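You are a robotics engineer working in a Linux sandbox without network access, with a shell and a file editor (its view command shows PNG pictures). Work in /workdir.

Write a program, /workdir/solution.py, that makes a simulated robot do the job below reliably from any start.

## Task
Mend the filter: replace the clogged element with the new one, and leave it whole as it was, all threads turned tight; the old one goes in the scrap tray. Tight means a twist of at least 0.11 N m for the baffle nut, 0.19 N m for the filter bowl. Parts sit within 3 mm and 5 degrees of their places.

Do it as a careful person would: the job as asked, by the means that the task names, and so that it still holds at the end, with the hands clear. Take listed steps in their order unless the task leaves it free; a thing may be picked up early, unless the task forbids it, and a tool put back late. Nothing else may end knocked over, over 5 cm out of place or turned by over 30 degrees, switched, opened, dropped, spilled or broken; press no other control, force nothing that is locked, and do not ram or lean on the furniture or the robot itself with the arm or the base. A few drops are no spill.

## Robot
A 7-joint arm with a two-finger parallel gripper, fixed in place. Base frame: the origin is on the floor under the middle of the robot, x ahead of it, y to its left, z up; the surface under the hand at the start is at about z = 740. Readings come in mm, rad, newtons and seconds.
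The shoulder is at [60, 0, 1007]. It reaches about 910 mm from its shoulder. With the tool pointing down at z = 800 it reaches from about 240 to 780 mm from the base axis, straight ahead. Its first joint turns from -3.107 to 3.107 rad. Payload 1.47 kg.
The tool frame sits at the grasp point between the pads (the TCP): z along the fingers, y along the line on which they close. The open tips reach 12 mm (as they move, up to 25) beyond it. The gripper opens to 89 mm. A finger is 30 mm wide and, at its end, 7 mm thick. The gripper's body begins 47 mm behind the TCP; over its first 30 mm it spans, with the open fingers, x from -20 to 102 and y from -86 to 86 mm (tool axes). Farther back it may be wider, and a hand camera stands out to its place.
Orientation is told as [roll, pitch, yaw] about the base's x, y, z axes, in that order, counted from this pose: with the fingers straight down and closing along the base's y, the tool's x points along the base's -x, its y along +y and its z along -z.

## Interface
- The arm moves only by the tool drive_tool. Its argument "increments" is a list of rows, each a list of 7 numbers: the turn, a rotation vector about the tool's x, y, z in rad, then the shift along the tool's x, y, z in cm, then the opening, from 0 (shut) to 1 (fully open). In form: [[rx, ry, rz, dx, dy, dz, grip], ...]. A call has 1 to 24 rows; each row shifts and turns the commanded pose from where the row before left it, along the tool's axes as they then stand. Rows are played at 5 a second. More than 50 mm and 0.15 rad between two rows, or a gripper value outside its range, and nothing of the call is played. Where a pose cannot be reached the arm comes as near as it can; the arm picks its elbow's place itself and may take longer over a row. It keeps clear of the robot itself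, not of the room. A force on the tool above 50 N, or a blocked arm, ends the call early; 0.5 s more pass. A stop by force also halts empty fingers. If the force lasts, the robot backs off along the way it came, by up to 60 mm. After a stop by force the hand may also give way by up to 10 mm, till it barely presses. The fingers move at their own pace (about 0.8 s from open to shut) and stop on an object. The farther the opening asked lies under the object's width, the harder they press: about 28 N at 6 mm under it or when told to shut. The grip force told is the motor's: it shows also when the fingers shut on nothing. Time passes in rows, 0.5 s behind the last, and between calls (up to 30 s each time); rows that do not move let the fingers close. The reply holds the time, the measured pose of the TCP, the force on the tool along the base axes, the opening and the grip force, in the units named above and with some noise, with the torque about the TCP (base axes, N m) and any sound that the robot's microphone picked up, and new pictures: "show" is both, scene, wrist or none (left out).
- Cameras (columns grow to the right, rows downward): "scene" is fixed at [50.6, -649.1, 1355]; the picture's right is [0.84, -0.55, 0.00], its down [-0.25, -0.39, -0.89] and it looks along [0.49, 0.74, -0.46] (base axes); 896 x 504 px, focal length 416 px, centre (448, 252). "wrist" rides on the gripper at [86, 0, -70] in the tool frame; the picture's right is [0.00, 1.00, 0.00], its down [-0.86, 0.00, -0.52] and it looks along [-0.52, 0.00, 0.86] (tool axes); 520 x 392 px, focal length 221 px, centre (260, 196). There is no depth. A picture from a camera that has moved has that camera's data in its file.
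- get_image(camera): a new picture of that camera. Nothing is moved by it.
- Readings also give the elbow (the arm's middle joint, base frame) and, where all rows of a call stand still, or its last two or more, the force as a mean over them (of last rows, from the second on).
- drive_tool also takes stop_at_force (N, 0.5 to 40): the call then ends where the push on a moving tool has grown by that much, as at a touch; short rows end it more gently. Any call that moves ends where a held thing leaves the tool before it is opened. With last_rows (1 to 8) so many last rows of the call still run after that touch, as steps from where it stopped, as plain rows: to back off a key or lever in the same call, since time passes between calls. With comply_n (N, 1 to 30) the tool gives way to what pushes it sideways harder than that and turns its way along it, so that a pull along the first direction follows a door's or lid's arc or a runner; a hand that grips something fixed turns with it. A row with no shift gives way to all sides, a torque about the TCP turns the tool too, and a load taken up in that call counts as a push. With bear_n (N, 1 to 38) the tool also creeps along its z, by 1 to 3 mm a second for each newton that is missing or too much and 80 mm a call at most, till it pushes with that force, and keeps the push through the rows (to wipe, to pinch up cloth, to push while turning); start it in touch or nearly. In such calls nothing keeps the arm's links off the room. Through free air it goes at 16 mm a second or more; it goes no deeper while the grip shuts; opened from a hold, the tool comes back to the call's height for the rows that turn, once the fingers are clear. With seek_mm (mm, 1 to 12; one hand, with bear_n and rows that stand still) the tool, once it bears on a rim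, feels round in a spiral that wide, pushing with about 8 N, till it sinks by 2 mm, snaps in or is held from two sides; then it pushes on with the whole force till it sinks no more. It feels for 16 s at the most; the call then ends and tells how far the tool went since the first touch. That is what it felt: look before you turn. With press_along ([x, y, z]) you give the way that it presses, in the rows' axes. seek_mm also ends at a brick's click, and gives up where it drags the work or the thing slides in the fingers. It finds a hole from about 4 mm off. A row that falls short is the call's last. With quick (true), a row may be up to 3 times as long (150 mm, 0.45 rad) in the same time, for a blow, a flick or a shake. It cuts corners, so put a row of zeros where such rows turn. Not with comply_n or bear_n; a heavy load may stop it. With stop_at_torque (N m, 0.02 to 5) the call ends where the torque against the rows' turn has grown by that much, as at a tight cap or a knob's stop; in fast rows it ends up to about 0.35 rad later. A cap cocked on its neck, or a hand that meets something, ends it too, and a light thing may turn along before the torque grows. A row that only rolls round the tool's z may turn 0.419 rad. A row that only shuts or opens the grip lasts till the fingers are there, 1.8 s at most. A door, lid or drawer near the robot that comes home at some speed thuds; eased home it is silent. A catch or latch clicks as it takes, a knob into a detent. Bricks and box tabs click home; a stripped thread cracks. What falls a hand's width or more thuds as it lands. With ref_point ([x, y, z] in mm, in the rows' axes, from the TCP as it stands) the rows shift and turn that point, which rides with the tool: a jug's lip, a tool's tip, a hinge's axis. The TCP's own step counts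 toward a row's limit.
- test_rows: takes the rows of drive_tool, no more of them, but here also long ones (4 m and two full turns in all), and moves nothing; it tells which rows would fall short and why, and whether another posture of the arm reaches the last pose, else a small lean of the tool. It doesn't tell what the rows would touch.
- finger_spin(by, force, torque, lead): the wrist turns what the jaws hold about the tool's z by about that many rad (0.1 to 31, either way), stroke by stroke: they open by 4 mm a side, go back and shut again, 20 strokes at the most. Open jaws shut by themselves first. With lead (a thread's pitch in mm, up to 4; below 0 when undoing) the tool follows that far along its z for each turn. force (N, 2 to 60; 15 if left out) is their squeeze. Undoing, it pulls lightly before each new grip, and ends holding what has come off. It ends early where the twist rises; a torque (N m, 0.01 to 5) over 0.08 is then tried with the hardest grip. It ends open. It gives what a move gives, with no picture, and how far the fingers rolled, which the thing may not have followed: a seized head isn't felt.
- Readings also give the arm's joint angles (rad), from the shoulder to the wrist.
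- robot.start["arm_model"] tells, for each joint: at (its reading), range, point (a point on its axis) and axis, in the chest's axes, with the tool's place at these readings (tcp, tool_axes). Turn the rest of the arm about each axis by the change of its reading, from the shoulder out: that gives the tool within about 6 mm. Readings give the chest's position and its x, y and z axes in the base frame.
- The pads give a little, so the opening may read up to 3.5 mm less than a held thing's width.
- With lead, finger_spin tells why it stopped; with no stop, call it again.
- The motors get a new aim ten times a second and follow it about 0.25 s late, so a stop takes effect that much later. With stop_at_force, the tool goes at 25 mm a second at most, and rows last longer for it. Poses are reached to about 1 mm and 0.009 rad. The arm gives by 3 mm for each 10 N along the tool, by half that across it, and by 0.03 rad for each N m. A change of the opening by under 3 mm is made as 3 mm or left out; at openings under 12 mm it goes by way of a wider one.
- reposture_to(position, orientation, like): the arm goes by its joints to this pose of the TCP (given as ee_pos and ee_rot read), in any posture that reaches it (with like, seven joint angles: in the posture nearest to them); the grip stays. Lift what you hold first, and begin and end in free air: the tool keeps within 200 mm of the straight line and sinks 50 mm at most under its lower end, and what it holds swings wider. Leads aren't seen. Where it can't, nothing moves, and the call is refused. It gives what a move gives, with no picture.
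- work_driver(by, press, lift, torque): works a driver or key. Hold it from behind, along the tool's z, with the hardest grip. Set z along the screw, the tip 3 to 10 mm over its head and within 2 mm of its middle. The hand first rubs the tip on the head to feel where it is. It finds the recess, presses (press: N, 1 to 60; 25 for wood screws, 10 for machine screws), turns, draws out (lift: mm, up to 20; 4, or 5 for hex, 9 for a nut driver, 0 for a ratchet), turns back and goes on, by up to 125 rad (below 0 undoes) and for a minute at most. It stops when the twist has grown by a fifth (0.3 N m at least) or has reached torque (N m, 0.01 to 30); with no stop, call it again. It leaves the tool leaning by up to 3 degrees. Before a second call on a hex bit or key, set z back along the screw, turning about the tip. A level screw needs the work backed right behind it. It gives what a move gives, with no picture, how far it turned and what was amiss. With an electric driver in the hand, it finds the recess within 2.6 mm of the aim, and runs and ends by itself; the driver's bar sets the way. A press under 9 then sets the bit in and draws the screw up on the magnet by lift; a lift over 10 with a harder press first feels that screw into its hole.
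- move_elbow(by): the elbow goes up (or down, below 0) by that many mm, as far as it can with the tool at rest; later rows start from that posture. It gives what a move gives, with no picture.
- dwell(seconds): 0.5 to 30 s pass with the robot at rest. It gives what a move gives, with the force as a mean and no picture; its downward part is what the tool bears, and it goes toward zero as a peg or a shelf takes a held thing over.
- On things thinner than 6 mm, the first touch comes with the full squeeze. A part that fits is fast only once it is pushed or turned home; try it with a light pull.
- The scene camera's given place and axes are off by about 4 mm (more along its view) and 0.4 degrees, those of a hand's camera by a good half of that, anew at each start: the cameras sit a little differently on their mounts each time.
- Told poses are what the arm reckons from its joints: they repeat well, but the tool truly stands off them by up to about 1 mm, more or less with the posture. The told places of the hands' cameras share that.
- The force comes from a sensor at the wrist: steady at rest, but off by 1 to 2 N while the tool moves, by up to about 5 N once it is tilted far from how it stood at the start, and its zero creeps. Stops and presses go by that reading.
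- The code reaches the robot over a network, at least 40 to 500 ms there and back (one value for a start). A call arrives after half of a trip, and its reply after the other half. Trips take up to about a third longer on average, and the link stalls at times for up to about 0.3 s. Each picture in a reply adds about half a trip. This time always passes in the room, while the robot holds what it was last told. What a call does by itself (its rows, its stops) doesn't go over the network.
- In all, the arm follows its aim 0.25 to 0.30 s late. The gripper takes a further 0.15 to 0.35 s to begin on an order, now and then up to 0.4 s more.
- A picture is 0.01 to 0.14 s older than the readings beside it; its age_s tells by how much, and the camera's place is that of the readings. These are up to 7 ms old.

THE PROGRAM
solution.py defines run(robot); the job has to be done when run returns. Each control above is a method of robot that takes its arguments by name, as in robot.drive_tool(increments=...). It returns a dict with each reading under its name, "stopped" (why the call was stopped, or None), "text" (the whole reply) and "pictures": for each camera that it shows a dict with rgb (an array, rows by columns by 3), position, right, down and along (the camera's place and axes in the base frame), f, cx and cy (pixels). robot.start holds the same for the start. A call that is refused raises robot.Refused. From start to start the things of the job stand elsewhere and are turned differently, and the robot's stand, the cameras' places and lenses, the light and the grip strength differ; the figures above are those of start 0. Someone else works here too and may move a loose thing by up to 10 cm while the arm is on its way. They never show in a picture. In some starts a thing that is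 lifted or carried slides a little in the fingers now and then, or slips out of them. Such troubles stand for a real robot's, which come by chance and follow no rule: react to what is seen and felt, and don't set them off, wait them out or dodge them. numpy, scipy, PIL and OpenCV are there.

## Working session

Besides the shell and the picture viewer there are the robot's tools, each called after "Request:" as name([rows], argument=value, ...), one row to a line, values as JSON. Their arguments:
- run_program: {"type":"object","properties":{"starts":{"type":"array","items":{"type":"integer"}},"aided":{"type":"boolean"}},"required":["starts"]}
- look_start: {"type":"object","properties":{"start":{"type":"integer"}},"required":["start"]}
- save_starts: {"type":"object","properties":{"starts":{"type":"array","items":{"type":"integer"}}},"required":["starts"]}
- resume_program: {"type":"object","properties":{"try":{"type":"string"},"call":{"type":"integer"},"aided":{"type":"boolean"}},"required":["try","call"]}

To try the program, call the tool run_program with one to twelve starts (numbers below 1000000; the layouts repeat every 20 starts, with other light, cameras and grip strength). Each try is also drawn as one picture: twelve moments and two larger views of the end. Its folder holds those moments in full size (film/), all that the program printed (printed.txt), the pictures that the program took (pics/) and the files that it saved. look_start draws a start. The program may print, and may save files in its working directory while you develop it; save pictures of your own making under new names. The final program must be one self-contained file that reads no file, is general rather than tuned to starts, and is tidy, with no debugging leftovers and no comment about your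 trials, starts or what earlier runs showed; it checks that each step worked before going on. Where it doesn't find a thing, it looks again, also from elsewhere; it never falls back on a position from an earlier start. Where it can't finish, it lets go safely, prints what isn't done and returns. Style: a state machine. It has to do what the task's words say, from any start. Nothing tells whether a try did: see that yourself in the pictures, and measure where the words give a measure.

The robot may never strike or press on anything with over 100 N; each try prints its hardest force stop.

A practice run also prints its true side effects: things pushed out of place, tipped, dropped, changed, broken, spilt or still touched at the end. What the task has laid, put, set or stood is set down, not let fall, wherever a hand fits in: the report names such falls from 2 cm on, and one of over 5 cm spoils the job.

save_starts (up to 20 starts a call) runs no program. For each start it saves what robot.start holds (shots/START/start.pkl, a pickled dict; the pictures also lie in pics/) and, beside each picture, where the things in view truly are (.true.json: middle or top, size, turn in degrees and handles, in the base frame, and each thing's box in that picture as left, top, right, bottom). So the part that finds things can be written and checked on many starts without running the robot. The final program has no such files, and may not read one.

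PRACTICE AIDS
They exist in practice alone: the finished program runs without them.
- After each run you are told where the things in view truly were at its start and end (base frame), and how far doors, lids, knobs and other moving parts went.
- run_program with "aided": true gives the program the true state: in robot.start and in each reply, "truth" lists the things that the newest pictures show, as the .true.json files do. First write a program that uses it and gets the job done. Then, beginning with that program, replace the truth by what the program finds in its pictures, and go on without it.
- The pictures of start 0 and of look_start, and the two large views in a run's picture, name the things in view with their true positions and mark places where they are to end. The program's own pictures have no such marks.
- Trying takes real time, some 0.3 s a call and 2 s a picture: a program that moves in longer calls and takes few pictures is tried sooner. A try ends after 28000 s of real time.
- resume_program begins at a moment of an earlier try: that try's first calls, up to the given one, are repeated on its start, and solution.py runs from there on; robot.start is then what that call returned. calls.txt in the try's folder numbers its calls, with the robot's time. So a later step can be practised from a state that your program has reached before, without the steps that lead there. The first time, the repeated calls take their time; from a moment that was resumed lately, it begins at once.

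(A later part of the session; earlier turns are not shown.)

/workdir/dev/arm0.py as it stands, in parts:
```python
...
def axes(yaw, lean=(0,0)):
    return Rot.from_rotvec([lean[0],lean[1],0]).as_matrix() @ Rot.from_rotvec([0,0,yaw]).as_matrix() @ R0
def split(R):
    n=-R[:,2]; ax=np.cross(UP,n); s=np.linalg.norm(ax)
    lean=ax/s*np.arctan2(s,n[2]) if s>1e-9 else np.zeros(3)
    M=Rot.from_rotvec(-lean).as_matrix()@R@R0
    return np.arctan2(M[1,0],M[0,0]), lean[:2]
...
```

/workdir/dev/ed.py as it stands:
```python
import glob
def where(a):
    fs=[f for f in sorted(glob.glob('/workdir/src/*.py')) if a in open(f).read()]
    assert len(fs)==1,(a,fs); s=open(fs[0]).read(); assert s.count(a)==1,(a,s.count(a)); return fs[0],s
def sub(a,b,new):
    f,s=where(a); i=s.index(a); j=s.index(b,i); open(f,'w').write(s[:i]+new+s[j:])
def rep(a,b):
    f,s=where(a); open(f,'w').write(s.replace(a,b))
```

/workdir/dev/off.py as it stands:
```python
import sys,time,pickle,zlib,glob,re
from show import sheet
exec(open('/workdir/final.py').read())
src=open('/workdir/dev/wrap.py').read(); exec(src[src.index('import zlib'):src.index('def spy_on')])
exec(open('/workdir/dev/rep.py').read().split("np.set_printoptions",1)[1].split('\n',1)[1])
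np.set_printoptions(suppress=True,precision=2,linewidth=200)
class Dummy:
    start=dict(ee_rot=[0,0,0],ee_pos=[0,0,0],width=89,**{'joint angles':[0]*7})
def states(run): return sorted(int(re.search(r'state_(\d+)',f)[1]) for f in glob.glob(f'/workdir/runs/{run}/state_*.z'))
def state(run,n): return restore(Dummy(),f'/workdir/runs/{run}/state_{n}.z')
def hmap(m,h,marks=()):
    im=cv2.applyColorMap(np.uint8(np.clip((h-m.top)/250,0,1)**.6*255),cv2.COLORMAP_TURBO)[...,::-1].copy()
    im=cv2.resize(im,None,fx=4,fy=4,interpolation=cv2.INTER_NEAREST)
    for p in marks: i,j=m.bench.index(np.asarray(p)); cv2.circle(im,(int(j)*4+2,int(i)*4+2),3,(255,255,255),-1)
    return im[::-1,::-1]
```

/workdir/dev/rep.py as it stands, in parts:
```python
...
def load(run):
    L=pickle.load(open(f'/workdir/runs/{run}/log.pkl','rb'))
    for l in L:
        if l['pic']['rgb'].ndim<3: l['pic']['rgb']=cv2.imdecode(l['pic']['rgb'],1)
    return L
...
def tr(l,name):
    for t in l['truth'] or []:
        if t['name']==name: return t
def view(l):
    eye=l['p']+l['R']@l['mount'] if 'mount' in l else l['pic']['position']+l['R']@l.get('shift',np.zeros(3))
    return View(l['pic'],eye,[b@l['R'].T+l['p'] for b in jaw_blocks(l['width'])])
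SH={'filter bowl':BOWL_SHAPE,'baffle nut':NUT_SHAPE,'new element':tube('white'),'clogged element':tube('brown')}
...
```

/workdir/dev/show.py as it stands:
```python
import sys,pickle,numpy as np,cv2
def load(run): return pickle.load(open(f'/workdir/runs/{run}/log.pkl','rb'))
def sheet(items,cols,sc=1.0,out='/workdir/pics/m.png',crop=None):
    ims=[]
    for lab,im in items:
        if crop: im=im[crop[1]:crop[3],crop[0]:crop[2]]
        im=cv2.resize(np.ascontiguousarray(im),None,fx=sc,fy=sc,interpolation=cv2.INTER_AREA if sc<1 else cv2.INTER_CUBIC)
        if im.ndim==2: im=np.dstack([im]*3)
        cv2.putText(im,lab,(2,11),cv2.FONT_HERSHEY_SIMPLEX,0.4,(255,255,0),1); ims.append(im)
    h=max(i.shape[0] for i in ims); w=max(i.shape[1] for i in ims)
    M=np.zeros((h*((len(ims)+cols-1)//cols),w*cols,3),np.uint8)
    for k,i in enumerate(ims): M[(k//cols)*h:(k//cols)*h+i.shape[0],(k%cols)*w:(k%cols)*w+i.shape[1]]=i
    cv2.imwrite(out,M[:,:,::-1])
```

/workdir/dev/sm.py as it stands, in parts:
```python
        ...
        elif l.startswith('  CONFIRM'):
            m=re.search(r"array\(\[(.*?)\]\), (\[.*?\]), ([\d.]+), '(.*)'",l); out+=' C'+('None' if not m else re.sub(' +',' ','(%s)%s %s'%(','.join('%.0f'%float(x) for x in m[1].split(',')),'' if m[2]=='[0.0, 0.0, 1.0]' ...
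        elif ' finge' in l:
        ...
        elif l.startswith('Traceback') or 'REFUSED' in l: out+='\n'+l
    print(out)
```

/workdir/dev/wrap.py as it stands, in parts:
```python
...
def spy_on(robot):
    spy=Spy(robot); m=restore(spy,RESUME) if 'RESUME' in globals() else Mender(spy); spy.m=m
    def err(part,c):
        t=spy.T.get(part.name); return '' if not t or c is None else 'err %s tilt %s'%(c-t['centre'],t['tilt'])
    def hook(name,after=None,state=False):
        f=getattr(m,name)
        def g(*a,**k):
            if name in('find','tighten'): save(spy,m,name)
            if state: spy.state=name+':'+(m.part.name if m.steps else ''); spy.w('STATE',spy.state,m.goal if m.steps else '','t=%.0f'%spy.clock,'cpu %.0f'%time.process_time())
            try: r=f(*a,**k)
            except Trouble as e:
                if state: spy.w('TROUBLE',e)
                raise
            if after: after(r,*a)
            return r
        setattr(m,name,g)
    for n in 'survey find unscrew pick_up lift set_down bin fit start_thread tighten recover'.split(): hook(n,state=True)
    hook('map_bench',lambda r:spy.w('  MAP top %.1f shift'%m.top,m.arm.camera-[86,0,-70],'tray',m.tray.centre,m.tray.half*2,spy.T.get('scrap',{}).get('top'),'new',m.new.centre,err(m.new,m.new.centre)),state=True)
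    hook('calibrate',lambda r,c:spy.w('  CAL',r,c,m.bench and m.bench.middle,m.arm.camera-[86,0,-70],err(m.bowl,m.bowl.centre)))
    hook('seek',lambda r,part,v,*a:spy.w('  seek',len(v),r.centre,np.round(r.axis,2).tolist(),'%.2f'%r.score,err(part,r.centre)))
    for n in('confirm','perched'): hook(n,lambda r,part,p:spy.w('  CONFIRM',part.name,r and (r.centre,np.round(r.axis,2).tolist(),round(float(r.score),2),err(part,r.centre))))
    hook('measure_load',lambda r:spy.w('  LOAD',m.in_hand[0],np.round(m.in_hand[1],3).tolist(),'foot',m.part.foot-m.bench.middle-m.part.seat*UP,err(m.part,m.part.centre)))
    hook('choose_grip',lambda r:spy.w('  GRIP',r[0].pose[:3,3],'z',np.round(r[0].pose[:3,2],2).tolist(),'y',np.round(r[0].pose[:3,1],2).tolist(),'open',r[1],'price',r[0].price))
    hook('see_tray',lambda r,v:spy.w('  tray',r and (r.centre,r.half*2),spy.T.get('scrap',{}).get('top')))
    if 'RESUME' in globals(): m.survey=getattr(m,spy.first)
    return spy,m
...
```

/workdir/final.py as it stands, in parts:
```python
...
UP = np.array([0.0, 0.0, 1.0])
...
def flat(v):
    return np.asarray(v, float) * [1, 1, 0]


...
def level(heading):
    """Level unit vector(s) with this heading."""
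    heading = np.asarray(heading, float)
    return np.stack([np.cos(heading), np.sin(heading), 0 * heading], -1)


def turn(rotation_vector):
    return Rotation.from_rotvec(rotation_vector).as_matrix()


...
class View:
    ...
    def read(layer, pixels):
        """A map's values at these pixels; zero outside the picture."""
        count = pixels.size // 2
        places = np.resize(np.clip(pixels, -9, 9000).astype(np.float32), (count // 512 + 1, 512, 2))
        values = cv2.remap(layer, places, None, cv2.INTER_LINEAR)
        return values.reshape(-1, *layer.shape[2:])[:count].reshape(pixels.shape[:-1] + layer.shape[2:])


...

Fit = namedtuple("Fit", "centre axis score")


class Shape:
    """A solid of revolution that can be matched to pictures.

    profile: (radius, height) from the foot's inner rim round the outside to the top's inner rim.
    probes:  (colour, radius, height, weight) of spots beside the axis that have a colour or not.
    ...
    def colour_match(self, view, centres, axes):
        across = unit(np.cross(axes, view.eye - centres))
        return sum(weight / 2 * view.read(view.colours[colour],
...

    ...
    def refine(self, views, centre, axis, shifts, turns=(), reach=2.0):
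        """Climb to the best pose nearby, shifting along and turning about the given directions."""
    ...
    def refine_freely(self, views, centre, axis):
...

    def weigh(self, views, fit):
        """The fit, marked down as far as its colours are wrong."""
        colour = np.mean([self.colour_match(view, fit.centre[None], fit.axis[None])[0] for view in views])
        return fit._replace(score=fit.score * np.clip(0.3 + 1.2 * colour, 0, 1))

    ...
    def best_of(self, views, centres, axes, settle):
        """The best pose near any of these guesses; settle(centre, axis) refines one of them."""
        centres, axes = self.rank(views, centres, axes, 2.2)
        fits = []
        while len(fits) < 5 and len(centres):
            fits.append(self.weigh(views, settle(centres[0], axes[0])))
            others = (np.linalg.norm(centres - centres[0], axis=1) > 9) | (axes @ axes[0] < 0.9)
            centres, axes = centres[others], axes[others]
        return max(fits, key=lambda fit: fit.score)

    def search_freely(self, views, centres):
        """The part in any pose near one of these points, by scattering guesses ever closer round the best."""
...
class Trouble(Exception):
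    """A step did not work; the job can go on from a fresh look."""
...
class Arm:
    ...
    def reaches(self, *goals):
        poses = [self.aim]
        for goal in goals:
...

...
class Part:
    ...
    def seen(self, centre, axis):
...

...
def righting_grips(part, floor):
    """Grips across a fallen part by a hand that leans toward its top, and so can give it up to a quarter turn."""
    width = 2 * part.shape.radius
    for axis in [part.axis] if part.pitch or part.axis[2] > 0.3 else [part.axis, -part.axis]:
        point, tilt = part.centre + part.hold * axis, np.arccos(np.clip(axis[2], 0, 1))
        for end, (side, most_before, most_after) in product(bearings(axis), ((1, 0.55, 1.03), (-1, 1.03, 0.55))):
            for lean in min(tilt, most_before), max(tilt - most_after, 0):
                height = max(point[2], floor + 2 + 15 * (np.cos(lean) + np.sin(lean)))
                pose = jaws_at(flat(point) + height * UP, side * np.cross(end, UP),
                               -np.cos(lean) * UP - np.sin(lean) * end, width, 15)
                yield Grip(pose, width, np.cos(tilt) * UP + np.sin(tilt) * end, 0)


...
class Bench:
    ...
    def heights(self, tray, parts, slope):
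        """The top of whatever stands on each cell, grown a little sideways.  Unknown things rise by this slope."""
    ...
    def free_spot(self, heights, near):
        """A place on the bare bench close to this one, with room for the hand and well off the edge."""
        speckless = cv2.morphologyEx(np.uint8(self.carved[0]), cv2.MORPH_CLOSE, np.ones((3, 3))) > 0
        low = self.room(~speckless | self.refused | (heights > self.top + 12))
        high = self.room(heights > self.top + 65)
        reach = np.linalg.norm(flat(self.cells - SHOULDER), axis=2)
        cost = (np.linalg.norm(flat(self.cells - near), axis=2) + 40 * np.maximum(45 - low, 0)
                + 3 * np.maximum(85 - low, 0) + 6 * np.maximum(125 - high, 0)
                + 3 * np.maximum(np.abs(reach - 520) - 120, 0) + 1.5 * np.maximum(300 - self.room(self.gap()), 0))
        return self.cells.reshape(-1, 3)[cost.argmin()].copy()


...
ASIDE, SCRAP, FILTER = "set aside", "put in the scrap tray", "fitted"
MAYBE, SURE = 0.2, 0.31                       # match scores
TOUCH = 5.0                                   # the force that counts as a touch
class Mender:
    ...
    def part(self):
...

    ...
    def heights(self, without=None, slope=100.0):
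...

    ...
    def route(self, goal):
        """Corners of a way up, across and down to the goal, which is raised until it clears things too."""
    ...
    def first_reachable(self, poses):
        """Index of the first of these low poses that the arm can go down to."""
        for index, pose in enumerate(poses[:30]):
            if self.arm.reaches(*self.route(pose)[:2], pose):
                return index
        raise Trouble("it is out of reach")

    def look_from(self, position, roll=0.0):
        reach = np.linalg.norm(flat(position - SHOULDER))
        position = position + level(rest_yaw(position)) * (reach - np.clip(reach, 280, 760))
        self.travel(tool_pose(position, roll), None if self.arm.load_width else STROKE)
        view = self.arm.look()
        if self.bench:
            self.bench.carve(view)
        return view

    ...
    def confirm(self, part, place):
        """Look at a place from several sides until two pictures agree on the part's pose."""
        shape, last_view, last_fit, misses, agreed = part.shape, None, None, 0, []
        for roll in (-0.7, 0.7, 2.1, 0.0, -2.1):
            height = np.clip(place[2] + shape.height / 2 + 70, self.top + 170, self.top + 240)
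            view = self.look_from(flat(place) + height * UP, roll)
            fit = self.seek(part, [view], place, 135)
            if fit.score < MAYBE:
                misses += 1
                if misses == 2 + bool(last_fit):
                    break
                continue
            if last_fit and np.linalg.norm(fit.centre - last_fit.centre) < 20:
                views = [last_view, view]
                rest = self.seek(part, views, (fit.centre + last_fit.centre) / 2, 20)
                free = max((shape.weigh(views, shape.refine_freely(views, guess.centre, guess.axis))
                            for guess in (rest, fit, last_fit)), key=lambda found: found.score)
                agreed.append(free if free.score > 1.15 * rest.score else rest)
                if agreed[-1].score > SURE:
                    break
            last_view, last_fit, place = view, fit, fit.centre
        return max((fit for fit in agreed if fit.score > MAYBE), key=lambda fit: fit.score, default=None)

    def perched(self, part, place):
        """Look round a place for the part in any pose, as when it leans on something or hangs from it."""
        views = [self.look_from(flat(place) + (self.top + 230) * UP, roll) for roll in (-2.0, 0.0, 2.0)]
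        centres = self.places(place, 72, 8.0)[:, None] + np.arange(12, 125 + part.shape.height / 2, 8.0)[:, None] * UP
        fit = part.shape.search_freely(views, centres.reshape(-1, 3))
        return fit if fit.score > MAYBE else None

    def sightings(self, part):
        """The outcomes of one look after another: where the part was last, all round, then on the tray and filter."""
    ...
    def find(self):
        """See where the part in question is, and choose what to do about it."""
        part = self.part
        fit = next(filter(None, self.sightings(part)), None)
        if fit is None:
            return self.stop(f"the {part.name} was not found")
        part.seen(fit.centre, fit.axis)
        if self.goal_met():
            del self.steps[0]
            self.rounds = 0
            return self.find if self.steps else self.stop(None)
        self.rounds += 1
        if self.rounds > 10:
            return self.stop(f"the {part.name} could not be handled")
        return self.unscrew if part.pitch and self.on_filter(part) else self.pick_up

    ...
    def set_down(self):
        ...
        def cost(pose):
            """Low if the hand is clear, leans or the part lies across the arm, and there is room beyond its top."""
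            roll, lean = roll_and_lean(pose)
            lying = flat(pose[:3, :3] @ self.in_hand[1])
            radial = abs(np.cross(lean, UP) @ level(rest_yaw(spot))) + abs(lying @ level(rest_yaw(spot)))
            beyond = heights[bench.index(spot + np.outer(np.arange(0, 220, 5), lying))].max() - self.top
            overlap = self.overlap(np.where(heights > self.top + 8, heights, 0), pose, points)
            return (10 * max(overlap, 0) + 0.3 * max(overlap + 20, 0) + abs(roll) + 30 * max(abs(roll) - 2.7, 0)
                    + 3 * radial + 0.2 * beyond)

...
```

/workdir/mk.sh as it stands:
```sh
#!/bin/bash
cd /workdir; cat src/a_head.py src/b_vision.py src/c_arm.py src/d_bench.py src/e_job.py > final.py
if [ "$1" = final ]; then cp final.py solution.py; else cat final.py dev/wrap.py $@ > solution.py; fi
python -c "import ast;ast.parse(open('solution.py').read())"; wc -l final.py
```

```bash
cd /workdir && f(){ awk "/STATE find:baffle nut (set aside|fitted) t=$2/{a=1} a&&/STATE pick_up/{b=1} b{print} b&&/STATE find/{exit}" runs/$1/trace.txt | grep -v -e saved -e "show" | sed -e "s/{'stop_at_force': /g/; s/stopped=stopped in row/STOP/; s/ j\[.*\]//" | cut -c1-150; }; f 028_start15 648; f 028_start15 754; f 028_start11 752; f 028_start11 788; f 028_start11 1354 | head -8;  awk "/STATE find:baffle nut fitted t=1354/{a=1} a&&/STATE pick_up/{exit} a{print}" runs/028_start11/trace.txt | tail -4 | cut -c1-200; grep -a -m1 -A3 "fall short" runs/028_start11/calls.txt | cut -c1-600
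```

```text
STATE pick_up:baffle nut set aside t=657 cpu 54
   #200 test every row is in reach
  GRIP [676.5 411.8 771.2] z [0.43, -0.33, -0.84] y [0.76, 0.63, 0.14] open 55.0 price 0
   #201 drive19 t=664 p[673.2, 406.6, 809.8] r[0.16, -0.55, -0.96] F[-0.3, -0.4, -0.2] w55.0
   #203 drive4g5.0} t=667 p[674.8, 412.7, 779.3] r[0.16, -0.55, -0.96] F[-0.7, 0.1, -0.3] w55.0
   #204 drive5g5.0} t=668 p[676.6, 412.8, 771.2] r[0.17, -0.55, -0.97] F[-0.4, 0.0, 0.9] w55.0
   #205 drive1 t=670 p[676.5, 412.6, 771.9] r[0.16, -0.54, -0.97] F[-1.5, -0.3, 1.9] w35.5
STATE lift:baffle nut set aside t=670 cpu 55
   #206 drive2g10} t=671 p[677.0, 412.4, 785.5] r[0.16, -0.55, -0.97] F[-0.6, 0.2, -0.7] w35.5
STATE set_down:baffle nut set aside t=671 cpu 55
   #207 test would fall short: row 9, 10, 11, 12, 13, 14 (row 9: joint 7 at its end (1 is at the shoulder); short by 1.0 mm and 0.279 rad; another pos
   #208 test would fall short: row 9, 10, 11, 12, 13 (row 9: joint 7 at its end (1 is at the shoulder); short by 1.0 mm and 0.401 rad; another posture
   #209 test every row is in reach
   #210 drive5 t=673 p[677.5, 412.1, 871.3] r[0.17, -0.55, -0.97] F[-0.6, 0.1, -0.1] w35.5
   #211 drive14 t=677 p[698.2, 402.3, 871.7] r[0.51, -0.11, 0.29] F[0.1, 0.7, -0.7] w35.5
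   #212 drive18g5.0} t=681 p[696.4, 402.4, 783.4] r[0.5, -0.09, 0.3] F[-0.3, 0.1, -0.6] w35.5
   #213 drive15g5.0} t=684 p[697.8, 402.3, 774.3] r[0.5, -0.1, 0.3] F[-0.4, 0.0, 0.0] w35.5 STOP 11: the force on the tool changed by as much as was a
   #214 drive1 t=686 p[696.7, 402.2, 774.7] r[0.5, -0.1, 0.3] F[0.2, 1.2, 1.1] w51.1
   #215 drive4 t=687 p[697.0, 402.0, 808.9] r[0.5, -0.1, 0.3] F[-0.5, 0.4, -0.6] w51.1
STATE find:baffle nut set aside t=687 cpu 55
STATE pick_up:baffle nut set aside t=769 cpu 63
   #260 test every row is in reach
  GRIP [640.  390.5 771.2] z [0.36, -0.36, -0.86] y [0.71, 0.71, -0.0] open 55.0 price 0
   #261 drive20 t=776 p[640.3, 390.3, 812.8] r[-0.0, -0.55, -0.78] F[-0.3, 0.0, -0.6] w55.0
   #262 drive1g5.0} t=776 p[640.4, 390.6, 811.5] r[0.0, -0.54, -0.79] F[-0.8, 0.2, -1.0] w55.0
   #264 drive5g5.0} t=779 p[640.9, 390.3, 780.0] r[0.0, -0.54, -0.79] F[-0.5, 0.1, -0.8] w55.0
   #265 drive4g5.0} t=781 p[640.8, 390.0, 771.9] r[0.0, -0.54, -0.79] F[-0.4, -0.1, -0.6] w55.0
   #266 drive1 t=782 p[640.7, 390.1, 771.9] r[0.0, -0.54, -0.79] F[-0.4, 0.0, -0.8] w35.1
STATE lift:baffle nut set aside t=782 cpu 64
   #267 drive2g10} t=784 p[640.4, 389.9, 785.6] r[0.0, -0.54, -0.79] F[-0.4, 0.0, -1.1] w35.1
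STATE set_down:baffle nut set aside t=784 cpu 64
   #268 test would fall short: row 9, 10, 11, 12, 13 (row 9: joint 7 at its end (1 is at the shoulder); short by 1.0 mm and 0.262 rad; another posture
   #269 test every row is in reach
   #270 drive1 t=785 p[640.8, 389.7, 791.2] r[0.0, -0.54, -0.79] F[-0.4, 0.1, -1.2] w35.1
   #271 drive13 t=788 p[661.9, 391.4, 790.6] r[0.27, 0.01, 0.42] F[-0.5, 0.2, -0.9] w35.1
   #272 drive2g5.0} t=790 p[662.0, 391.2, 784.3] r[0.27, 0.01, 0.42] F[-0.3, 0.0, -0.9] w35.1
   #273 drive15g5.0} t=792 p[662.6, 391.2, 775.5] r[0.27, 0.01, 0.42] F[-0.5, 0.0, -0.1] w35.1 STOP 11: the force on the tool changed by as much as wa
   #274 drive1 t=794 p[661.3, 391.0, 775.4] r[0.27, 0.01, 0.42] F[-0.3, 0.2, -0.6] w50.7
   #275 drive4 t=795 p[661.3, 391.0, 810.1] r[0.28, 0.0, 0.42] F[-0.3, 0.1, -0.7] w50.7
STATE find:baffle nut set aside t=795 cpu 64
STATE pick_up:baffle nut set aside t=762 cpu 66
   #199 test every row is in reach
  GRIP [493.3 156.5 768.6] z [0.79, 0.33, -0.52] y [0.38, -0.92, -0.0] open 55.0 price 0
   #200 drive10 t=767 p[493.3, 156.7, 808.9] r[0.01, 1.02, -2.75] F[0.8, 0.6, 0.4] w54.9
   #202 drive5g5.0} t=771 p[492.0, 156.2, 776.5] r[0.01, 1.02, -2.75] F[0.6, 0.4, 0.4] w54.9
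   #203 drive4g5.0} t=772 p[492.0, 156.2, 769.2] r[0.01, 1.02, -2.75] F[0.6, 0.5, 0.6] w54.9
   #204 drive1 t=774 p[492.1, 156.0, 769.2] r[0.01, 1.02, -2.75] F[0.6, 0.4, 0.6] w34.7
STATE lift:baffle nut set aside t=774 cpu 67
   #205 drive2g10} t=776 p[492.0, 156.3, 783.5] r[0.01, 1.02, -2.75] F[0.5, 0.5, 0.2] w34.7
STATE set_down:baffle nut set aside t=776 cpu 67
   #206 test every row is in reach
   #207 drive1 t=777 p[492.2, 156.5, 790.8] r[0.01, 1.02, -2.75] F[0.6, 0.4, 0.4] w34.7
   #208 drive16 t=782 p[483.5, 168.5, 791.7] r[-0.0, -0.55, -1.45] F[-0.1, 0.6, 0.3] w34.7
   #209 drive3g5.0} t=783 p[483.1, 169.0, 779.7] r[-0.0, -0.55, -1.44] F[-0.2, 0.4, 0.2] w34.7
   #210 drive15g5.0} t=786 p[483.2, 168.5, 769.5] r[-0.0, -0.55, -1.44] F[-0.3, 0.6, 1.0] w34.7 STOP 10: the force on the tool changed by as much as w
   #211 drive1 t=787 p[483.2, 168.5, 769.5] r[-0.0, -0.55, -1.44] F[0.0, 0.6, 0.6] w50.7
   #212 drive4 t=788 p[482.9, 168.6, 804.5] r[-0.0, -0.55, -1.44] F[-0.1, 0.5, 0.5] w50.7
STATE find:baffle nut set aside t=788 cpu 67
STATE pick_up:baffle nut set aside t=802 cpu 69
   #220 test every row is in reach
  GRIP [494.5 128.5 771.6] z [-0.48, -0.2, -0.86] y [0.38, -0.92, 0.0] open 55.0 price 0
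   #221 drive8 t=807 p[493.7, 128.5, 811.1] r[0.0, -0.54, -2.75] F[0.0, 0.3, 0.0] w54.9
   #223 drive5g5.0} t=810 p[493.5, 128.4, 778.8] r[0.0, -0.54, -2.75] F[-0.1, 0.3, 0.2] w54.9
   #224 drive4g5.0} t=812 p[494.8, 129.5, 771.1] r[0.0, -0.54, -2.75] F[-0.2, 0.3, 0.0] w54.9
   #225 drive1 t=814 p[494.7, 128.7, 771.4] r[-0.0, -0.54, -2.75] F[-0.1, 0.2, 0.1] w35.6
STATE lift:baffle nut set aside t=814 cpu 70
   #226 drive2g10} t=815 p[494.5, 129.5, 785.9] r[-0.0, -0.54, -2.75] F[-0.1, 0.3, -0.2] w35.6
STATE set_down:baffle nut set aside t=815 cpu 70
   #227 test every row is in reach
   #228 drive1 t=816 p[495.4, 129.2, 790.7] r[-0.0, -0.54, -2.75] F[-0.1, 0.4, -0.1] w35.6
   #229 drive15 t=820 p[464.0, 142.7, 790.6] r[-0.01, 1.03, 2.48] F[0.2, 0.6, 0.5] w35.6
   #230 drive3g5.0} t=821 p[464.2, 142.7, 775.6] r[-0.0, 1.03, 2.48] F[0.1, 0.7, 0.5] w35.6
   #231 drive15g5.0} t=824 p[463.9, 142.8, 766.4] r[-0.0, 1.03, 2.49] F[0.3, 0.8, 1.3] w35.6 STOP 10: the force on the tool changed by as much as was 
   #232 drive1 t=825 p[463.9, 142.8, 766.3] r[-0.0, 1.03, 2.49] F[0.3, 0.7, 0.7] w51.5
   #233 drive4 t=827 p[463.8, 142.4, 801.4] r[-0.0, 1.03, 2.49] F[0.2, 0.9, 0.6] w51.5
STATE find:baffle nut set aside t=827 cpu 70
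STATE pick_up:baffle nut fitted t=1362 cpu 111
   #506 test would fall short: row 9, 10, 11, 12, 13 (row 9: joint 7 at its end (1 is at the shoulder); short by 10.0 mm and 0.628 rad; another postur
   #507 test would fall short: row 9, 10, 11, 12, 13 (row 9: joint 7 at its end (1 is at the shoulder); short by 10.0 mm and 0.628 rad; another postur
   #508 test would fall short: row 9, 10, 11, 12, 13 (row 9: joint 7 at its end (1 is at the shoulder); short by 10.0 mm and 0.628 rad; another postur
   #509 test would fall short: row 9, 10, 11, 12, 13 (row 9: joint 7 at its end (1 is at the shoulder); short by 10.0 mm and 0.628 rad; another postur
   #510 test would fall short: row 9, 10, 11, 12, 13 (row 9: joint 7 at its end (1 is at the shoulder); short by 10.0 mm and 0.628 rad; another postur
   #511 test would fall short: row 9, 10, 11, 12, 13 (row 9: joint 7 at its end (1 is at the shoulder); short by 10.0 mm and 0.628 rad; another postur
   #512 test would fall short: row 9, 10, 11, 12, 13 (row 9: joint 7 at its end (1 is at the shoulder); short by 10.0 mm and 0.663 rad; another postur
   #505 drive2{'show': 'wrist'} t=1362 p[487.9, 307.4, 910.9] r[-0.0, 0.01, 3.06] F[-0.4, 0.7, -0.1] w88.8 j[0.5, 0.2, 0.2, 1.9, -0.1, 1.0, 0.7]
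  seek 1 [487.7 307.  749.6] [0.0, 0.0, -1.0] 0.74 err [ 1.7 -1.   1.6] tilt 180
  seek 2 [487.5 306.9 749.6] [0.0, 0.0, -1.0] 0.76 err [ 1.5 -1.1  1.6] tilt 180
  CONFIRM baffle nut (array([487.5, 306.9, 749.6]), [0.0, 0.0, -1.0], 0.76, 'err [ 1.5 -1.1  1.6] tilt 180')
```

```bash
cd /workdir/dev; cat > colstat.py <<'E'
from rep import *
import glob,os,collections
R=collections.defaultdict(list)
for d in sorted(glob.glob('/workdir/runs/02[0-8]*/log.pkl')):
    run=d.split('/')[-2]; L=load(run); cnt=collections.Counter()
    for l in L:
        if not l['tag'].startswith('find') or l['p'][2]>1000 or 'mount' not in l: continue
        for name in SH:
            t=tr(l,name)
            if not t or name.split()[0] not in l['tag'] or np.hypot(*(np.array(t['centre'])-l['p'])[:2])>25: continue
            key=(name,tuple(np.int32(np.array(t['centre'])/8)))
            cnt[key]+=1
            if cnt[key]>2: continue
            v=view(l); S=SH[name]; c=np.array(t['centre']); tilt=np.radians(t['tilt'])
            if 'element' in name and tilt>1.6: tilt=np.pi-tilt
            A=np.cos(tilt)*UP+np.sin(tilt)*level(np.arange(24 if np.sin(tilt)>.1 else 1)*np.pi/12)
            f=S.best_of([v],np.tile(c,(len(A),1)),A,lambda c,a:S.refine([v],c,a,np.eye(3)[:2],[UP] if len(A)>1 else []))
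            col=lambda S:float(S.colour_match(v,f.centre[None],f.axis[None])[0])
            R[name].append((col(S),run,l['n'],c.tolist(),t['tilt']))
            if 'element' in name: R[name+' cross'].append((col(SH['new element' if 'clog' in name else 'clogged element']),run,l['n']))
for k,v in R.items():
    v.sort(); print(k,len(v),np.round(np.percentile([x[0] for x in v],[0,2,5,10,50,95,100]),2)); 
    for x in (v[-3:] if 'cross' in k else v[:5]): print('    ',x)
E
time python colstat.py
```

```text
filter bowl 122 [0.47 0.58 0.73 0.89 1.18 1.3  1.3 ]
     (0.4663310647010803, '026_start9', 85, [375.0, 400.0, 790.0], 0)
     (0.5290024280548096, '026_start14', 103, [344.0, -270.0, 766.0], 92)
     (0.5516759753227234, '026_start9', 38, [550.0, 350.0, 838.0], 0)
     (0.6125100255012512, '026_start9', 376, [293.0, 447.0, 790.0], 0)
     (0.6353352069854736, '023_start5', 35, [600.0, 250.0, 838.0], 0)
baffle nut 92 [0.64 0.69 0.8  0.86 1.   1.   1.  ]
     (0.6402491331100464, '026_start9', 244, [577.0, 211.0, 748.0], 0)
     (0.6485567092895508, '023_start5', 85, [469.0, 319.0, 748.0], 0)
     (0.6974439024925232, '024_start6', 83, [421.0, 321.0, 748.0], 0)
     (0.7187173962593079, '023_start6', 82, [415.0, 321.0, 748.0], 0)
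     (0.797275960445404, '026_start14', 339, [559.0, 214.0, 748.0], 0)
clogged element 70 [0.37 0.38 0.41 0.48 0.79 0.99 1.  ]
     (0.3742782473564148, '026_start14', 208, [546.0, 501.0, 758.0], 90)
     (0.37646329402923584, '023_start4', 103, [600.0, 200.0, 819.0], 0)
     (0.3810950517654419, '028_start12', 146, [550.0, 150.0, 819.0], 0)
     (0.3998635411262512, '028_start16', 163, [650.0, 250.0, 819.0], 0)
     (0.43124160170555115, '027_start12', 147, [550.0, 150.0, 819.0], 0)
clogged element cross 70 [-0.36 -0.35 -0.32 -0.09  0.    0.02  0.2 ]
     (0.03152920678257942, '026_start9', 162)
     (0.07049375027418137, '027_start12', 189)
     (0.20158372819423676, '026_start14', 208)
new element 59 [0.28 0.39 0.48 0.52 0.88 1.   1.  ]
     (0.2810232639312744, '027_start12', 230, [688.0, 202.0, 754.0], 90)
     (0.372760146856308, '026_start9', 242, [550.0, 350.0, 819.0], 0)
     (0.47002747654914856, '028_start11', 347, [550.0, 300.0, 819.0], 0)
     (0.4825555086135864, '027_start12', 246, [687.0, 203.0, 754.0], 90)
     (0.4836267828941345, '027_start12', 258, [688.0, 203.0, 754.0], 90)
new element cross 59 [0. 0. 0. 0. 0. 0. 0.]
     (0.0, '028_start16', 273)
     (0.0, '028_start16', 275)
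     (0.0, '028_start16', 295)
real	0m48.375s
user	0m47.114s
sys	0m0.662s
```

```bash
cd /workdir/dev; python - <<'E'
from ed import *
rep("np.clip(0.3 + 1.2 * colour, 0, 1)","np.clip(2 * colour, 0, 1)")
rep("MAYBE, SURE = 0.2, 0.31 ","MAYBE, SURE = 0.2, 0.28 ")
rep('''        fit = next(filter(None, self.sightings(part)), None)
        if fit is None:
''','''        fit = NO_FIT
        for sighting in self.sightings(part):
            fit = best_fit([fit, sighting])
            if fit.score > SURE:
                break
        if fit.score < MAYBE:
''')
rep('''Fit = namedtuple("Fit", "centre axis score")
''','''Fit = namedtuple("Fit", "centre axis score")
NO_FIT = Fit(None, None, 0.0)


def best_fit(fits):
    return max(fits, key=lambda fit: fit.score)
''')
import glob
for f in glob.glob('../src/*.py'):
    s=open(f).read(); i=s.find('def best_fit'); 
    s=s.replace("        return max(fits, key=lambda fit: fit.score)","        return best_fit(fits)"); open(f,'w').write(s)
rep('''                free = max((shape.weigh(views, shape.refine_freely(views, guess.centre, guess.axis))
                            for guess in (rest, fit, last_fit)), key=lambda found: found.score)
''','''                free = best_fit(shape.weigh(views, shape.refine_freely(views, guess.centre, guess.axis))
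                                for guess in (rest, fit, last_fit))
''')
rep("None, None, 0, []","None, None, 0, [NO_FIT]")
rep("return max((fit for fit in agreed if fit.score > MAYBE), key=lambda fit: fit.score, default=None)","return best_fit(agreed)")
rep('''        fit = part.shape.search_freely(views, centres.reshape(-1, 3))
        return fit if fit.score > MAYBE else None
''','''        return part.shape.search_freely(views, centres.reshape(-1, 3))
''')
rep('''        point, tilt = part.centre + part.hold * axis, np.arccos(np.clip(axis[2], 0, 1))
''','''        point, tilt = part.centre + part.hold * axis, np.arccos(np.clip(axis[2], 0, 1))
        if axis[2] < -0.8:
            tilt = np.pi - part.shape.rests[-1][0]
''')
rep('''    """Grips across a fallen part by a hand that leans toward its top, and so can give it up to a quarter turn."""''',
'''    """Grips across a fallen part by a leaning hand that can then stand it up, or lay it on its side if it is inverted."""''')
sub("        for index, pose in enumerate(poses[:30]):","    def look_from",'''        refused = []
        for index, pose in enumerate(poses):
            if len(refused) < 40 and all(np.trace(axes.T @ pose[:3, :3]) < 2.95 for axes in refused):
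                if self.arm.reaches(*self.route(pose)[:2], pose):
                    return index
                refused.append(pose[:3, :3])
        raise Trouble("it is out of reach")

''')
rep("cost = (np.linalg.norm(flat(self.cells - near), axis=2) + 40","cost = (0.7 * np.linalg.norm(flat(self.cells - near), axis=2) + 40")
rep("3 * np.maximum(np.abs(reach - 520) - 120, 0) + 1.5 *","4 * np.maximum(np.abs(reach - 505) - 95, 0) + 1.1 *")
rep('''                    + 3 * radial + 0.2 * beyond)''','''                    + 3 * radial + 0.2 * beyond + 100 * np.linalg.norm(flat(pose[:3, :3] @ self.up_in_hand)))''')
E
cd ..; sed -i "s/part.name,r and (r.centre/part.name,None if r.centre is None else (r.centre/" dev/wrap.py
python - <<'E'
s=open('/workdir/dev/sm.py').read()
s=s.replace("""' C'+('None' if not m else""","""' C'+('None' if not m else '~'+m[3] if float(m[3])<0.2 else m[3].lstrip('0')+""")
s=s.replace("print(out)","""print(out.replace('it has come off its thread and is still ','off').replace('!!injected | recover','').replace('the twist at the wrist rose to the torqu','twist').replace('pick_up','pu').replace('set_down','sd').replace(' | recover',' R').replace('it slipped out of the fingers','SLIP'))""")
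open('/workdir/dev/sm.py','w').write(s)
E
./mk.sh; cd dev; python - <<'E'
from off import *
for run in sorted(glob.glob('/workdir/runs/02[678]*')):
    run=run.split('/')[-1]; ns=states(run)
    if not ns: continue
    m=state(run,ns[0]); o=[]
    for p in(m.bowl,m.nut):
        s=m.bench.free_spot(m.heights(p),p.centre); p.seen(s+p.shape.height/2*UP,UP); o.append((s-m.bench.middle)[:2])
    print(run,m.bench.middle[:2].round(),'new',(m.new.centre-m.bench.middle)[:2].round(),*o)
E
```

```text
1280 final.py
026_start11 [551. 299.] new [  34. -172.] [ -65. -150.] [-130.   70.]
026_start12 [550. 150.] new [ 75. -64.] [   0. -155.] [-125.   85.]
026_start14 [550. 300.] new [-77.  63.] [  15. -150.] [-130.  -70.]
026_start9 [550. 351.] new [-149.  -51.] [   0. -155.] [-130.   70.]
027_start11 [551. 299.] new [  34. -172.] [ -65. -150.] [-130.   70.]
027_start12 [550. 150.] new [ 75. -64.] [  15. -150.] [-125.   85.]
027_start15 [550. 200.] new [-103. -215.] [   0. -155.] [-130.   70.]
027_start16 [650. 251.] new [-130.   70.] [   0. -160.] [-130.  -70.]
028_start11 [551. 299.] new [  34. -172.] [ -65. -150.] [-130.   70.]
028_start12 [550. 150.] new [ 75. -64.] [   0. -155.] [-125.   85.]
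028_start15 [550. 200.] new [-103. -215.] [   0. -155.] [-130.   70.]
028_start16 [650. 250.] new [-130.   70.] [   0. -160.] [-130.  -70.]
```

Request:
run_program(starts=[100,101,102,103,104,105,106,107,108,109,110,111], aided=true)

```text
start 100: the program ran to its end; ended at 917 s after 207 calls; force stops 0; side effects: none; picture: runs/029_start100/film.png
truly, at the start (base frame, mm): new element middle [407.0, 313.0, 759.0], turned 60.0 degrees; baffle nut middle [550.0, 250.0, 846.0], turned -90.0 degrees; filter bowl middle [550.0, 250.0, 838.0], turned -90.0 degrees; clogged element middle [550.0, 250.0, 819.0], turned -90.0 degrees; scrap top [545.0, 450.0, 744.0], turned -90.0 degrees; gripper finger middle [550.0, -98.0, 770.0], turned -90.0 degrees; knurled nut middle [625.0, -95.0, 755.0], turned -90.0 degrees
truly, at the end (base frame, mm): new element middle [550.0, 250.0, 819.0], turned 43.0 degrees; baffle nut middle [550.0, 250.0, 846.0], turned -146.0 degrees; filter bowl middle [550.0, 250.0, 838.0], turned 32.0 degrees; clogged element middle [546.0, 451.0, 763.0], turned -117.0 degrees; scrap top [545.0, 450.0, 744.0], turned -90.0 degrees; scrap tray middle [545.0, 450.0, 755.0], turned -90.0 degrees; leaflet middle [838.0, 240.0, 873.0], turned -97.0 degrees
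The filter is mended and tight, and the clogged element is in the scrap tray.

start 101: the program ran to its end; ended at 899 s after 218 calls; force stops 0; side effects: none; picture: runs/029_start101/film.png
truly, at the start (base frame, mm): new element middle [400.0, 171.0, 759.0], turned 117.0 degrees; baffle nut middle [550.0, 200.0, 846.0], turned -90.0 degrees; filter bowl middle [550.0, 200.0, 838.0], turned -90.0 degrees; clogged element middle [550.0, 200.0, 819.0], turned -90.0 degrees; scrap top [545.0, 400.0, 744.0], turned -90.0 degrees; scrap tray middle [545.0, 400.0, 755.0], turned -90.0 degrees
truly, at the end (base frame, mm): new element middle [550.0, 200.0, 819.0], turned 113.0 degrees; baffle nut middle [550.0, 200.0, 846.0], turned -157.0 degrees; filter bowl middle [550.0, 200.0, 838.0], turned 40.0 degrees; clogged element middle [547.0, 400.0, 763.0], turned -111.0 degrees; scrap top [545.0, 400.0, 744.0], turned -90.0 degrees; scrap tray middle [545.0, 400.0, 755.0], turned -90.0 degrees
The filter is mended and tight, and the clogged element is in the scrap tray.

start 102: the program ran to its end; ended at 1024 s after 237 calls; force stops 0; side effects: none; picture: runs/029_start102/film.png
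truly, at the start (base frame, mm): new element middle [719.0, 26.0, 759.0], turned -151.0 degrees; baffle nut middle [650.0, -50.0, 846.0], turned -90.0 degrees; filter bowl middle [650.0, -50.0, 838.0], turned -90.0 degrees; clogged element middle [650.0, -50.0, 819.0], turned -90.0 degrees; scrap top [645.0, 150.0, 744.0], turned -90.0 degrees
truly, at the end (base frame, mm): new element middle [650.0, -50.0, 819.0], turned 112.0 degrees; baffle nut middle [650.0, -50.0, 846.0], turned 36.0 degrees; filter bowl middle [650.0, -50.0, 838.0], turned -117.0 degrees; clogged element middle [644.0, 150.0, 763.0], turned -85.0 degrees; scrap top [645.0, 150.0, 744.0], turned -90.0 degrees; scrap tray middle [645.0, 150.0, 755.0], turned -90.0 degrees; leaflet middle [887.0, 74.0, 873.0], turned -85.0 degrees
filter bowl: its thread has not caught
The filter is mended and tight, and the clogged element is in the scrap tray.

start 103: the program ran to its end; ended at 927 s after 221 calls; force stops 0; side effects: none; picture: runs/029_start103/film.png
truly, at the start (base frame, mm): new element middle [485.0, 250.0, 759.0], turned 96.0 degrees; baffle nut middle [424.0, 495.0, 846.0], turned -45.0 degrees; filter bowl middle [424.0, 495.0, 838.0], turned -45.0 degrees; clogged element middle [424.0, 495.0, 819.0], turned -45.0 degrees; scrap top [279.0, 633.0, 744.0], turned -45.0 degrees; leaflet middle [553.0, 630.0, 873.0], turned -38.0 degrees; gripper finger middle [670.0, 249.0, 770.0], turned -45.0 degrees; knurled nut middle [721.0, 304.0, 755.0], turned -45.0 degrees
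truly, at the end (base frame, mm): new element middle [424.0, 495.0, 819.0], turned 123.0 degrees; baffle nut middle [424.0, 495.0, 846.0], turned 63.0 degrees; filter bowl middle [424.0, 495.0, 838.0], turned 87.0 degrees; clogged element middle [279.0, 632.0, 763.0], turned -114.0 degrees; scrap top [279.0, 633.0, 744.0], turned -45.0 degrees; scrap tray middle [279.0, 633.0, 755.0], turned -45.0 degrees; leaflet middle [553.0, 630.0, 873.0], turned -38.0 degrees
The filter is mended and tight, and the clogged element is in the scrap tray.

start 104: the program ran to its end; ended at 920 s after 224 calls; force stops 0; side effects: none; picture: runs/029_start104/film.png
truly, at the start (base frame, mm): new element middle [671.0, 61.0, 759.0], turned 142.0 degrees; baffle nut middle [600.0, 200.0, 846.0], turned -90.0 degrees; filter bowl middle [600.0, 200.0, 838.0], turned -90.0 degrees; clogged element middle [600.0, 200.0, 819.0], turned -90.0 degrees; scrap top [595.0, 400.0, 744.0], turned -90.0 degrees; scrap tray middle [595.0, 400.0, 755.0], turned -90.0 degrees
truly, at the end (base frame, mm): new element middle [600.0, 200.0, 819.0], turned 156.0 degrees; baffle nut middle [600.0, 200.0, 846.0], turned -165.0 degrees; filter bowl middle [600.0, 200.0, 838.0], turned 44.0 degrees; clogged element middle [595.0, 402.0, 763.0], turned -109.0 degrees; scrap top [595.0, 400.0, 744.0], turned -90.0 degrees; scrap tray middle [595.0, 400.0, 755.0], turned -90.0 degrees
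filter bowl: it slipped out of the fingers
baffle nut: it is no longer where it was
The filter is mended and tight, and the clogged element is in the scrap tray.

start 105: the program ran to its end; ended at 639 s after 251 calls; force stops 0; side effects: none; picture: runs/029_start105/film.png
truly, at the start (base frame, mm): new element middle [525.0, 111.0, 759.0], turned -129.0 degrees; baffle nut middle [600.0, 250.0, 846.0], turned -90.0 degrees; filter bowl middle [600.0, 250.0, 838.0], turned -90.0 degrees; clogged element middle [600.0, 250.0, 819.0], turned -90.0 degrees; scrap top [595.0, 450.0, 744.0], turned -90.0 degrees; scrap tray middle [595.0, 450.0, 755.0], turned -90.0 degrees
truly, at the end (base frame, mm): new element middle [525.0, 111.0, 759.0], turned -129.0 degrees; baffle nut middle [600.0, 250.0, 846.0], turned -90.0 degrees; filter bowl middle [650.0, 67.0, 766.0], turned -5.0 degrees; clogged element middle [600.0, 250.0, 819.0], turned -90.0 degrees; scrap top [595.0, 450.0, 744.0], turned -90.0 degrees; gripper finger middle [600.0, -98.0, 770.0], turned -90.0 degrees; knurled nut middle [675.0, -95.0, 755.0], turned -90.0 degrees; leaflet middle [876.0, 235.0, 873.0], turned -87.0 degrees
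filter bowl: it slipped out of the fingers
Stopped, as the filter bowl could not be handled. Not done: filter bowl set aside; baffle nut set aside; clogged element put in the scrap tray; new element fitted; baffle nut fitted; filter bowl fitted.

start 106: the program ran to its end; ended at 909 s after 219 calls; force stops 0; side effects: none; picture: runs/029_start106/film.png
truly, at the start (base frame, mm): new element middle [450.0, 220.0, 759.0], turned -110.0 degrees; baffle nut middle [550.0, 250.0, 846.0], turned -90.0 degrees; filter bowl middle [550.0, 250.0, 838.0], turned -90.0 degrees; clogged element middle [550.0, 250.0, 819.0], turned -90.0 degrees; scrap top [545.0, 450.0, 744.0], turned -90.0 degrees; scrap tray middle [545.0, 450.0, 755.0], turned -90.0 degrees
truly, at the end (base frame, mm): new element middle [550.0, 250.0, 819.0], turned -168.0 degrees; baffle nut middle [550.0, 250.0, 846.0], turned -161.0 degrees; filter bowl middle [550.0, 250.0, 838.0], turned -141.0 degrees; clogged element middle [543.0, 450.0, 763.0], turned -117.0 degrees; scrap top [545.0, 450.0, 744.0], turned -90.0 degrees; scrap tray middle [545.0, 450.0, 755.0], turned -90.0 degrees
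new element: it is no longer where it was
The filter is mended and tight, and the clogged element is in the scrap tray.

start 107: the program ran to its end; ended at 1038 s after 265 calls; force stops 0; side effects: gr finger0 tipped; gr finger0 was pushed out of place; picture: runs/029_start107/film.png
truly, at the start (base frame, mm): new element middle [494.0, 327.0, 759.0], turned 119.0 degrees; baffle nut middle [650.0, 250.0, 846.0], turned -90.0 degrees; filter bowl middle [650.0, 250.0, 838.0], turned -90.0 degrees; clogged element middle [650.0, 250.0, 819.0], turned -90.0 degrees; scrap top [645.0, 450.0, 744.0], turned -90.0 degrees
truly, at the end (base frame, mm): new element middle [650.0, 250.0, 819.0], turned 104.0 degrees; baffle nut middle [650.0, 250.0, 846.0], turned 37.0 degrees; filter bowl middle [650.0, 250.0, 838.0], turned -146.0 degrees; clogged element middle [647.0, 452.0, 763.0], turned -107.0 degrees; scrap top [645.0, 450.0, 744.0], turned -90.0 degrees; scrap tray middle [645.0, 450.0, 755.0], turned -90.0 degrees
filter bowl: it slipped out of the fingers
filter bowl: it slipped out of the fingers
The filter is mended and tight, and the clogged element is in the scrap tray.

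start 108: the program ran to its end; ended at 901 s after 209 calls; force stops 0; side effects: none; picture: runs/029_start108/film.png
truly, at the start (base frame, mm): new element middle [630.0, 166.0, 759.0], turned -177.0 degrees; baffle nut middle [550.0, 150.0, 846.0], turned -90.0 degrees; filter bowl middle [550.0, 150.0, 838.0], turned -90.0 degrees; clogged element middle [550.0, 150.0, 819.0], turned -90.0 degrees; scrap top [545.0, 350.0, 744.0], turned -90.0 degrees; scrap tray middle [545.0, 350.0, 755.0], turned -90.0 degrees
truly, at the end (base frame, mm): new element middle [550.0, 150.0, 819.0], turned -177.0 degrees; baffle nut middle [550.0, 150.0, 846.0], turned 24.0 degrees; filter bowl middle [550.0, 150.0, 838.0], turned 39.0 degrees; clogged element middle [545.0, 351.0, 763.0], turned -107.0 degrees; scrap top [545.0, 350.0, 744.0], turned -90.0 degrees; scrap tray middle [545.0, 350.0, 755.0], turned -90.0 degrees; leaflet middle [803.0, 257.0, 873.0], turned -84.0 degrees
The filter is mended and tight, and the clogged element is in the scrap tray.

start 109: the program ran to its end; ended at 943 s after 217 calls; force stops 0; side effects: none; picture: runs/029_start109/film.png
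truly, at the start (base frame, mm): new element middle [401.0, 299.0, 759.0], turned 43.0 degrees; baffle nut middle [550.0, 350.0, 846.0], turned -90.0 degrees; filter bowl middle [550.0, 350.0, 838.0], turned -90.0 degrees; clogged element middle [550.0, 350.0, 819.0], turned -90.0 degrees; scrap top [545.0, 550.0, 744.0], turned -90.0 degrees
truly, at the end (base frame, mm): new element middle [551.0, 350.0, 819.0], turned 37.0 degrees; baffle nut middle [550.0, 350.0, 846.0], turned 20.0 degrees; filter bowl middle [550.0, 350.0, 838.0], turned -137.0 degrees; clogged element middle [544.0, 550.0, 763.0], turned -124.0 degrees; scrap top [545.0, 550.0, 744.0], turned -90.0 degrees; scrap tray middle [545.0, 550.0, 755.0], turned -90.0 degrees
new element: it is no longer where it was
The filter is mended and tight, and the clogged element is in the scrap tray.

start 110: the program ran to its end; ended at 910 s after 216 calls; force stops 0; side effects: none; picture: runs/029_start110/film.png
truly, at the start (base frame, mm): new element middle [608.0, 300.0, 759.0], turned -78.0 degrees; baffle nut middle [550.0, 200.0, 846.0], turned -90.0 degrees; filter bowl middle [550.0, 200.0, 838.0], turned -90.0 degrees; clogged element middle [550.0, 200.0, 819.0], turned -90.0 degrees; scrap top [447.0, 158.0, 744.0], turned -77.0 degrees; scrap tray middle [447.0, 158.0, 755.0], turned -77.0 degrees
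truly, at the end (base frame, mm): new element middle [550.0, 200.0, 819.0], turned -84.0 degrees; baffle nut middle [550.0, 200.0, 846.0], turned -146.0 degrees; filter bowl middle [550.0, 200.0, 838.0], turned 40.0 degrees; clogged element middle [449.0, 162.0, 763.0], turned -92.0 degrees; scrap top [447.0, 158.0, 744.0], turned -77.0 degrees; scrap tray middle [447.0, 158.0, 755.0], turned -77.0 degrees
The filter is mended and tight, and the clogged element is in the scrap tray.

start 111: the program ran to its end; ended at 1086 s after 290 calls; force stops 0; side effects: none; picture: runs/029_start111/film.png
truly, at the start (base frame, mm): new element middle [584.0, 129.0, 759.0], turned 125.0 degrees; baffle nut middle [550.0, 300.0, 846.0], turned -90.0 degrees; filter bowl middle [550.0, 300.0, 838.0], turned -90.0 degrees; clogged element middle [550.0, 300.0, 819.0], turned -90.0 degrees; scrap top [545.0, 500.0, 744.0], turned -90.0 degrees; gripper finger middle [550.0, -48.0, 770.0], turned -90.0 degrees; arm plate middle [530.0, -170.0, 780.0], turned -87.0 degrees; knurled nut middle [625.0, -45.0, 755.0], turned -90.0 degrees; servo drive middle [625.0, -170.0, 764.0], turned -92.0 degrees
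truly, at the end (base frame, mm): new element middle [550.0, 300.0, 819.0], turned 105.0 degrees; baffle nut middle [550.0, 300.0, 846.0], turned -168.0 degrees; filter bowl middle [550.0, 300.0, 838.0], turned 161.0 degrees; clogged element middle [545.0, 501.0, 763.0], turned -136.0 degrees; scrap top [545.0, 500.0, 744.0], turned -90.0 degrees; scrap tray middle [545.0, 500.0, 755.0], turned -90.0 degrees; leaflet middle [746.0, 240.0, 873.0], turned -94.0 degrees
new element: it is no longer where it was
new element: it slipped out of the fingers
The filter is mended and tight, and the clogged element is in the scrap tray.
```

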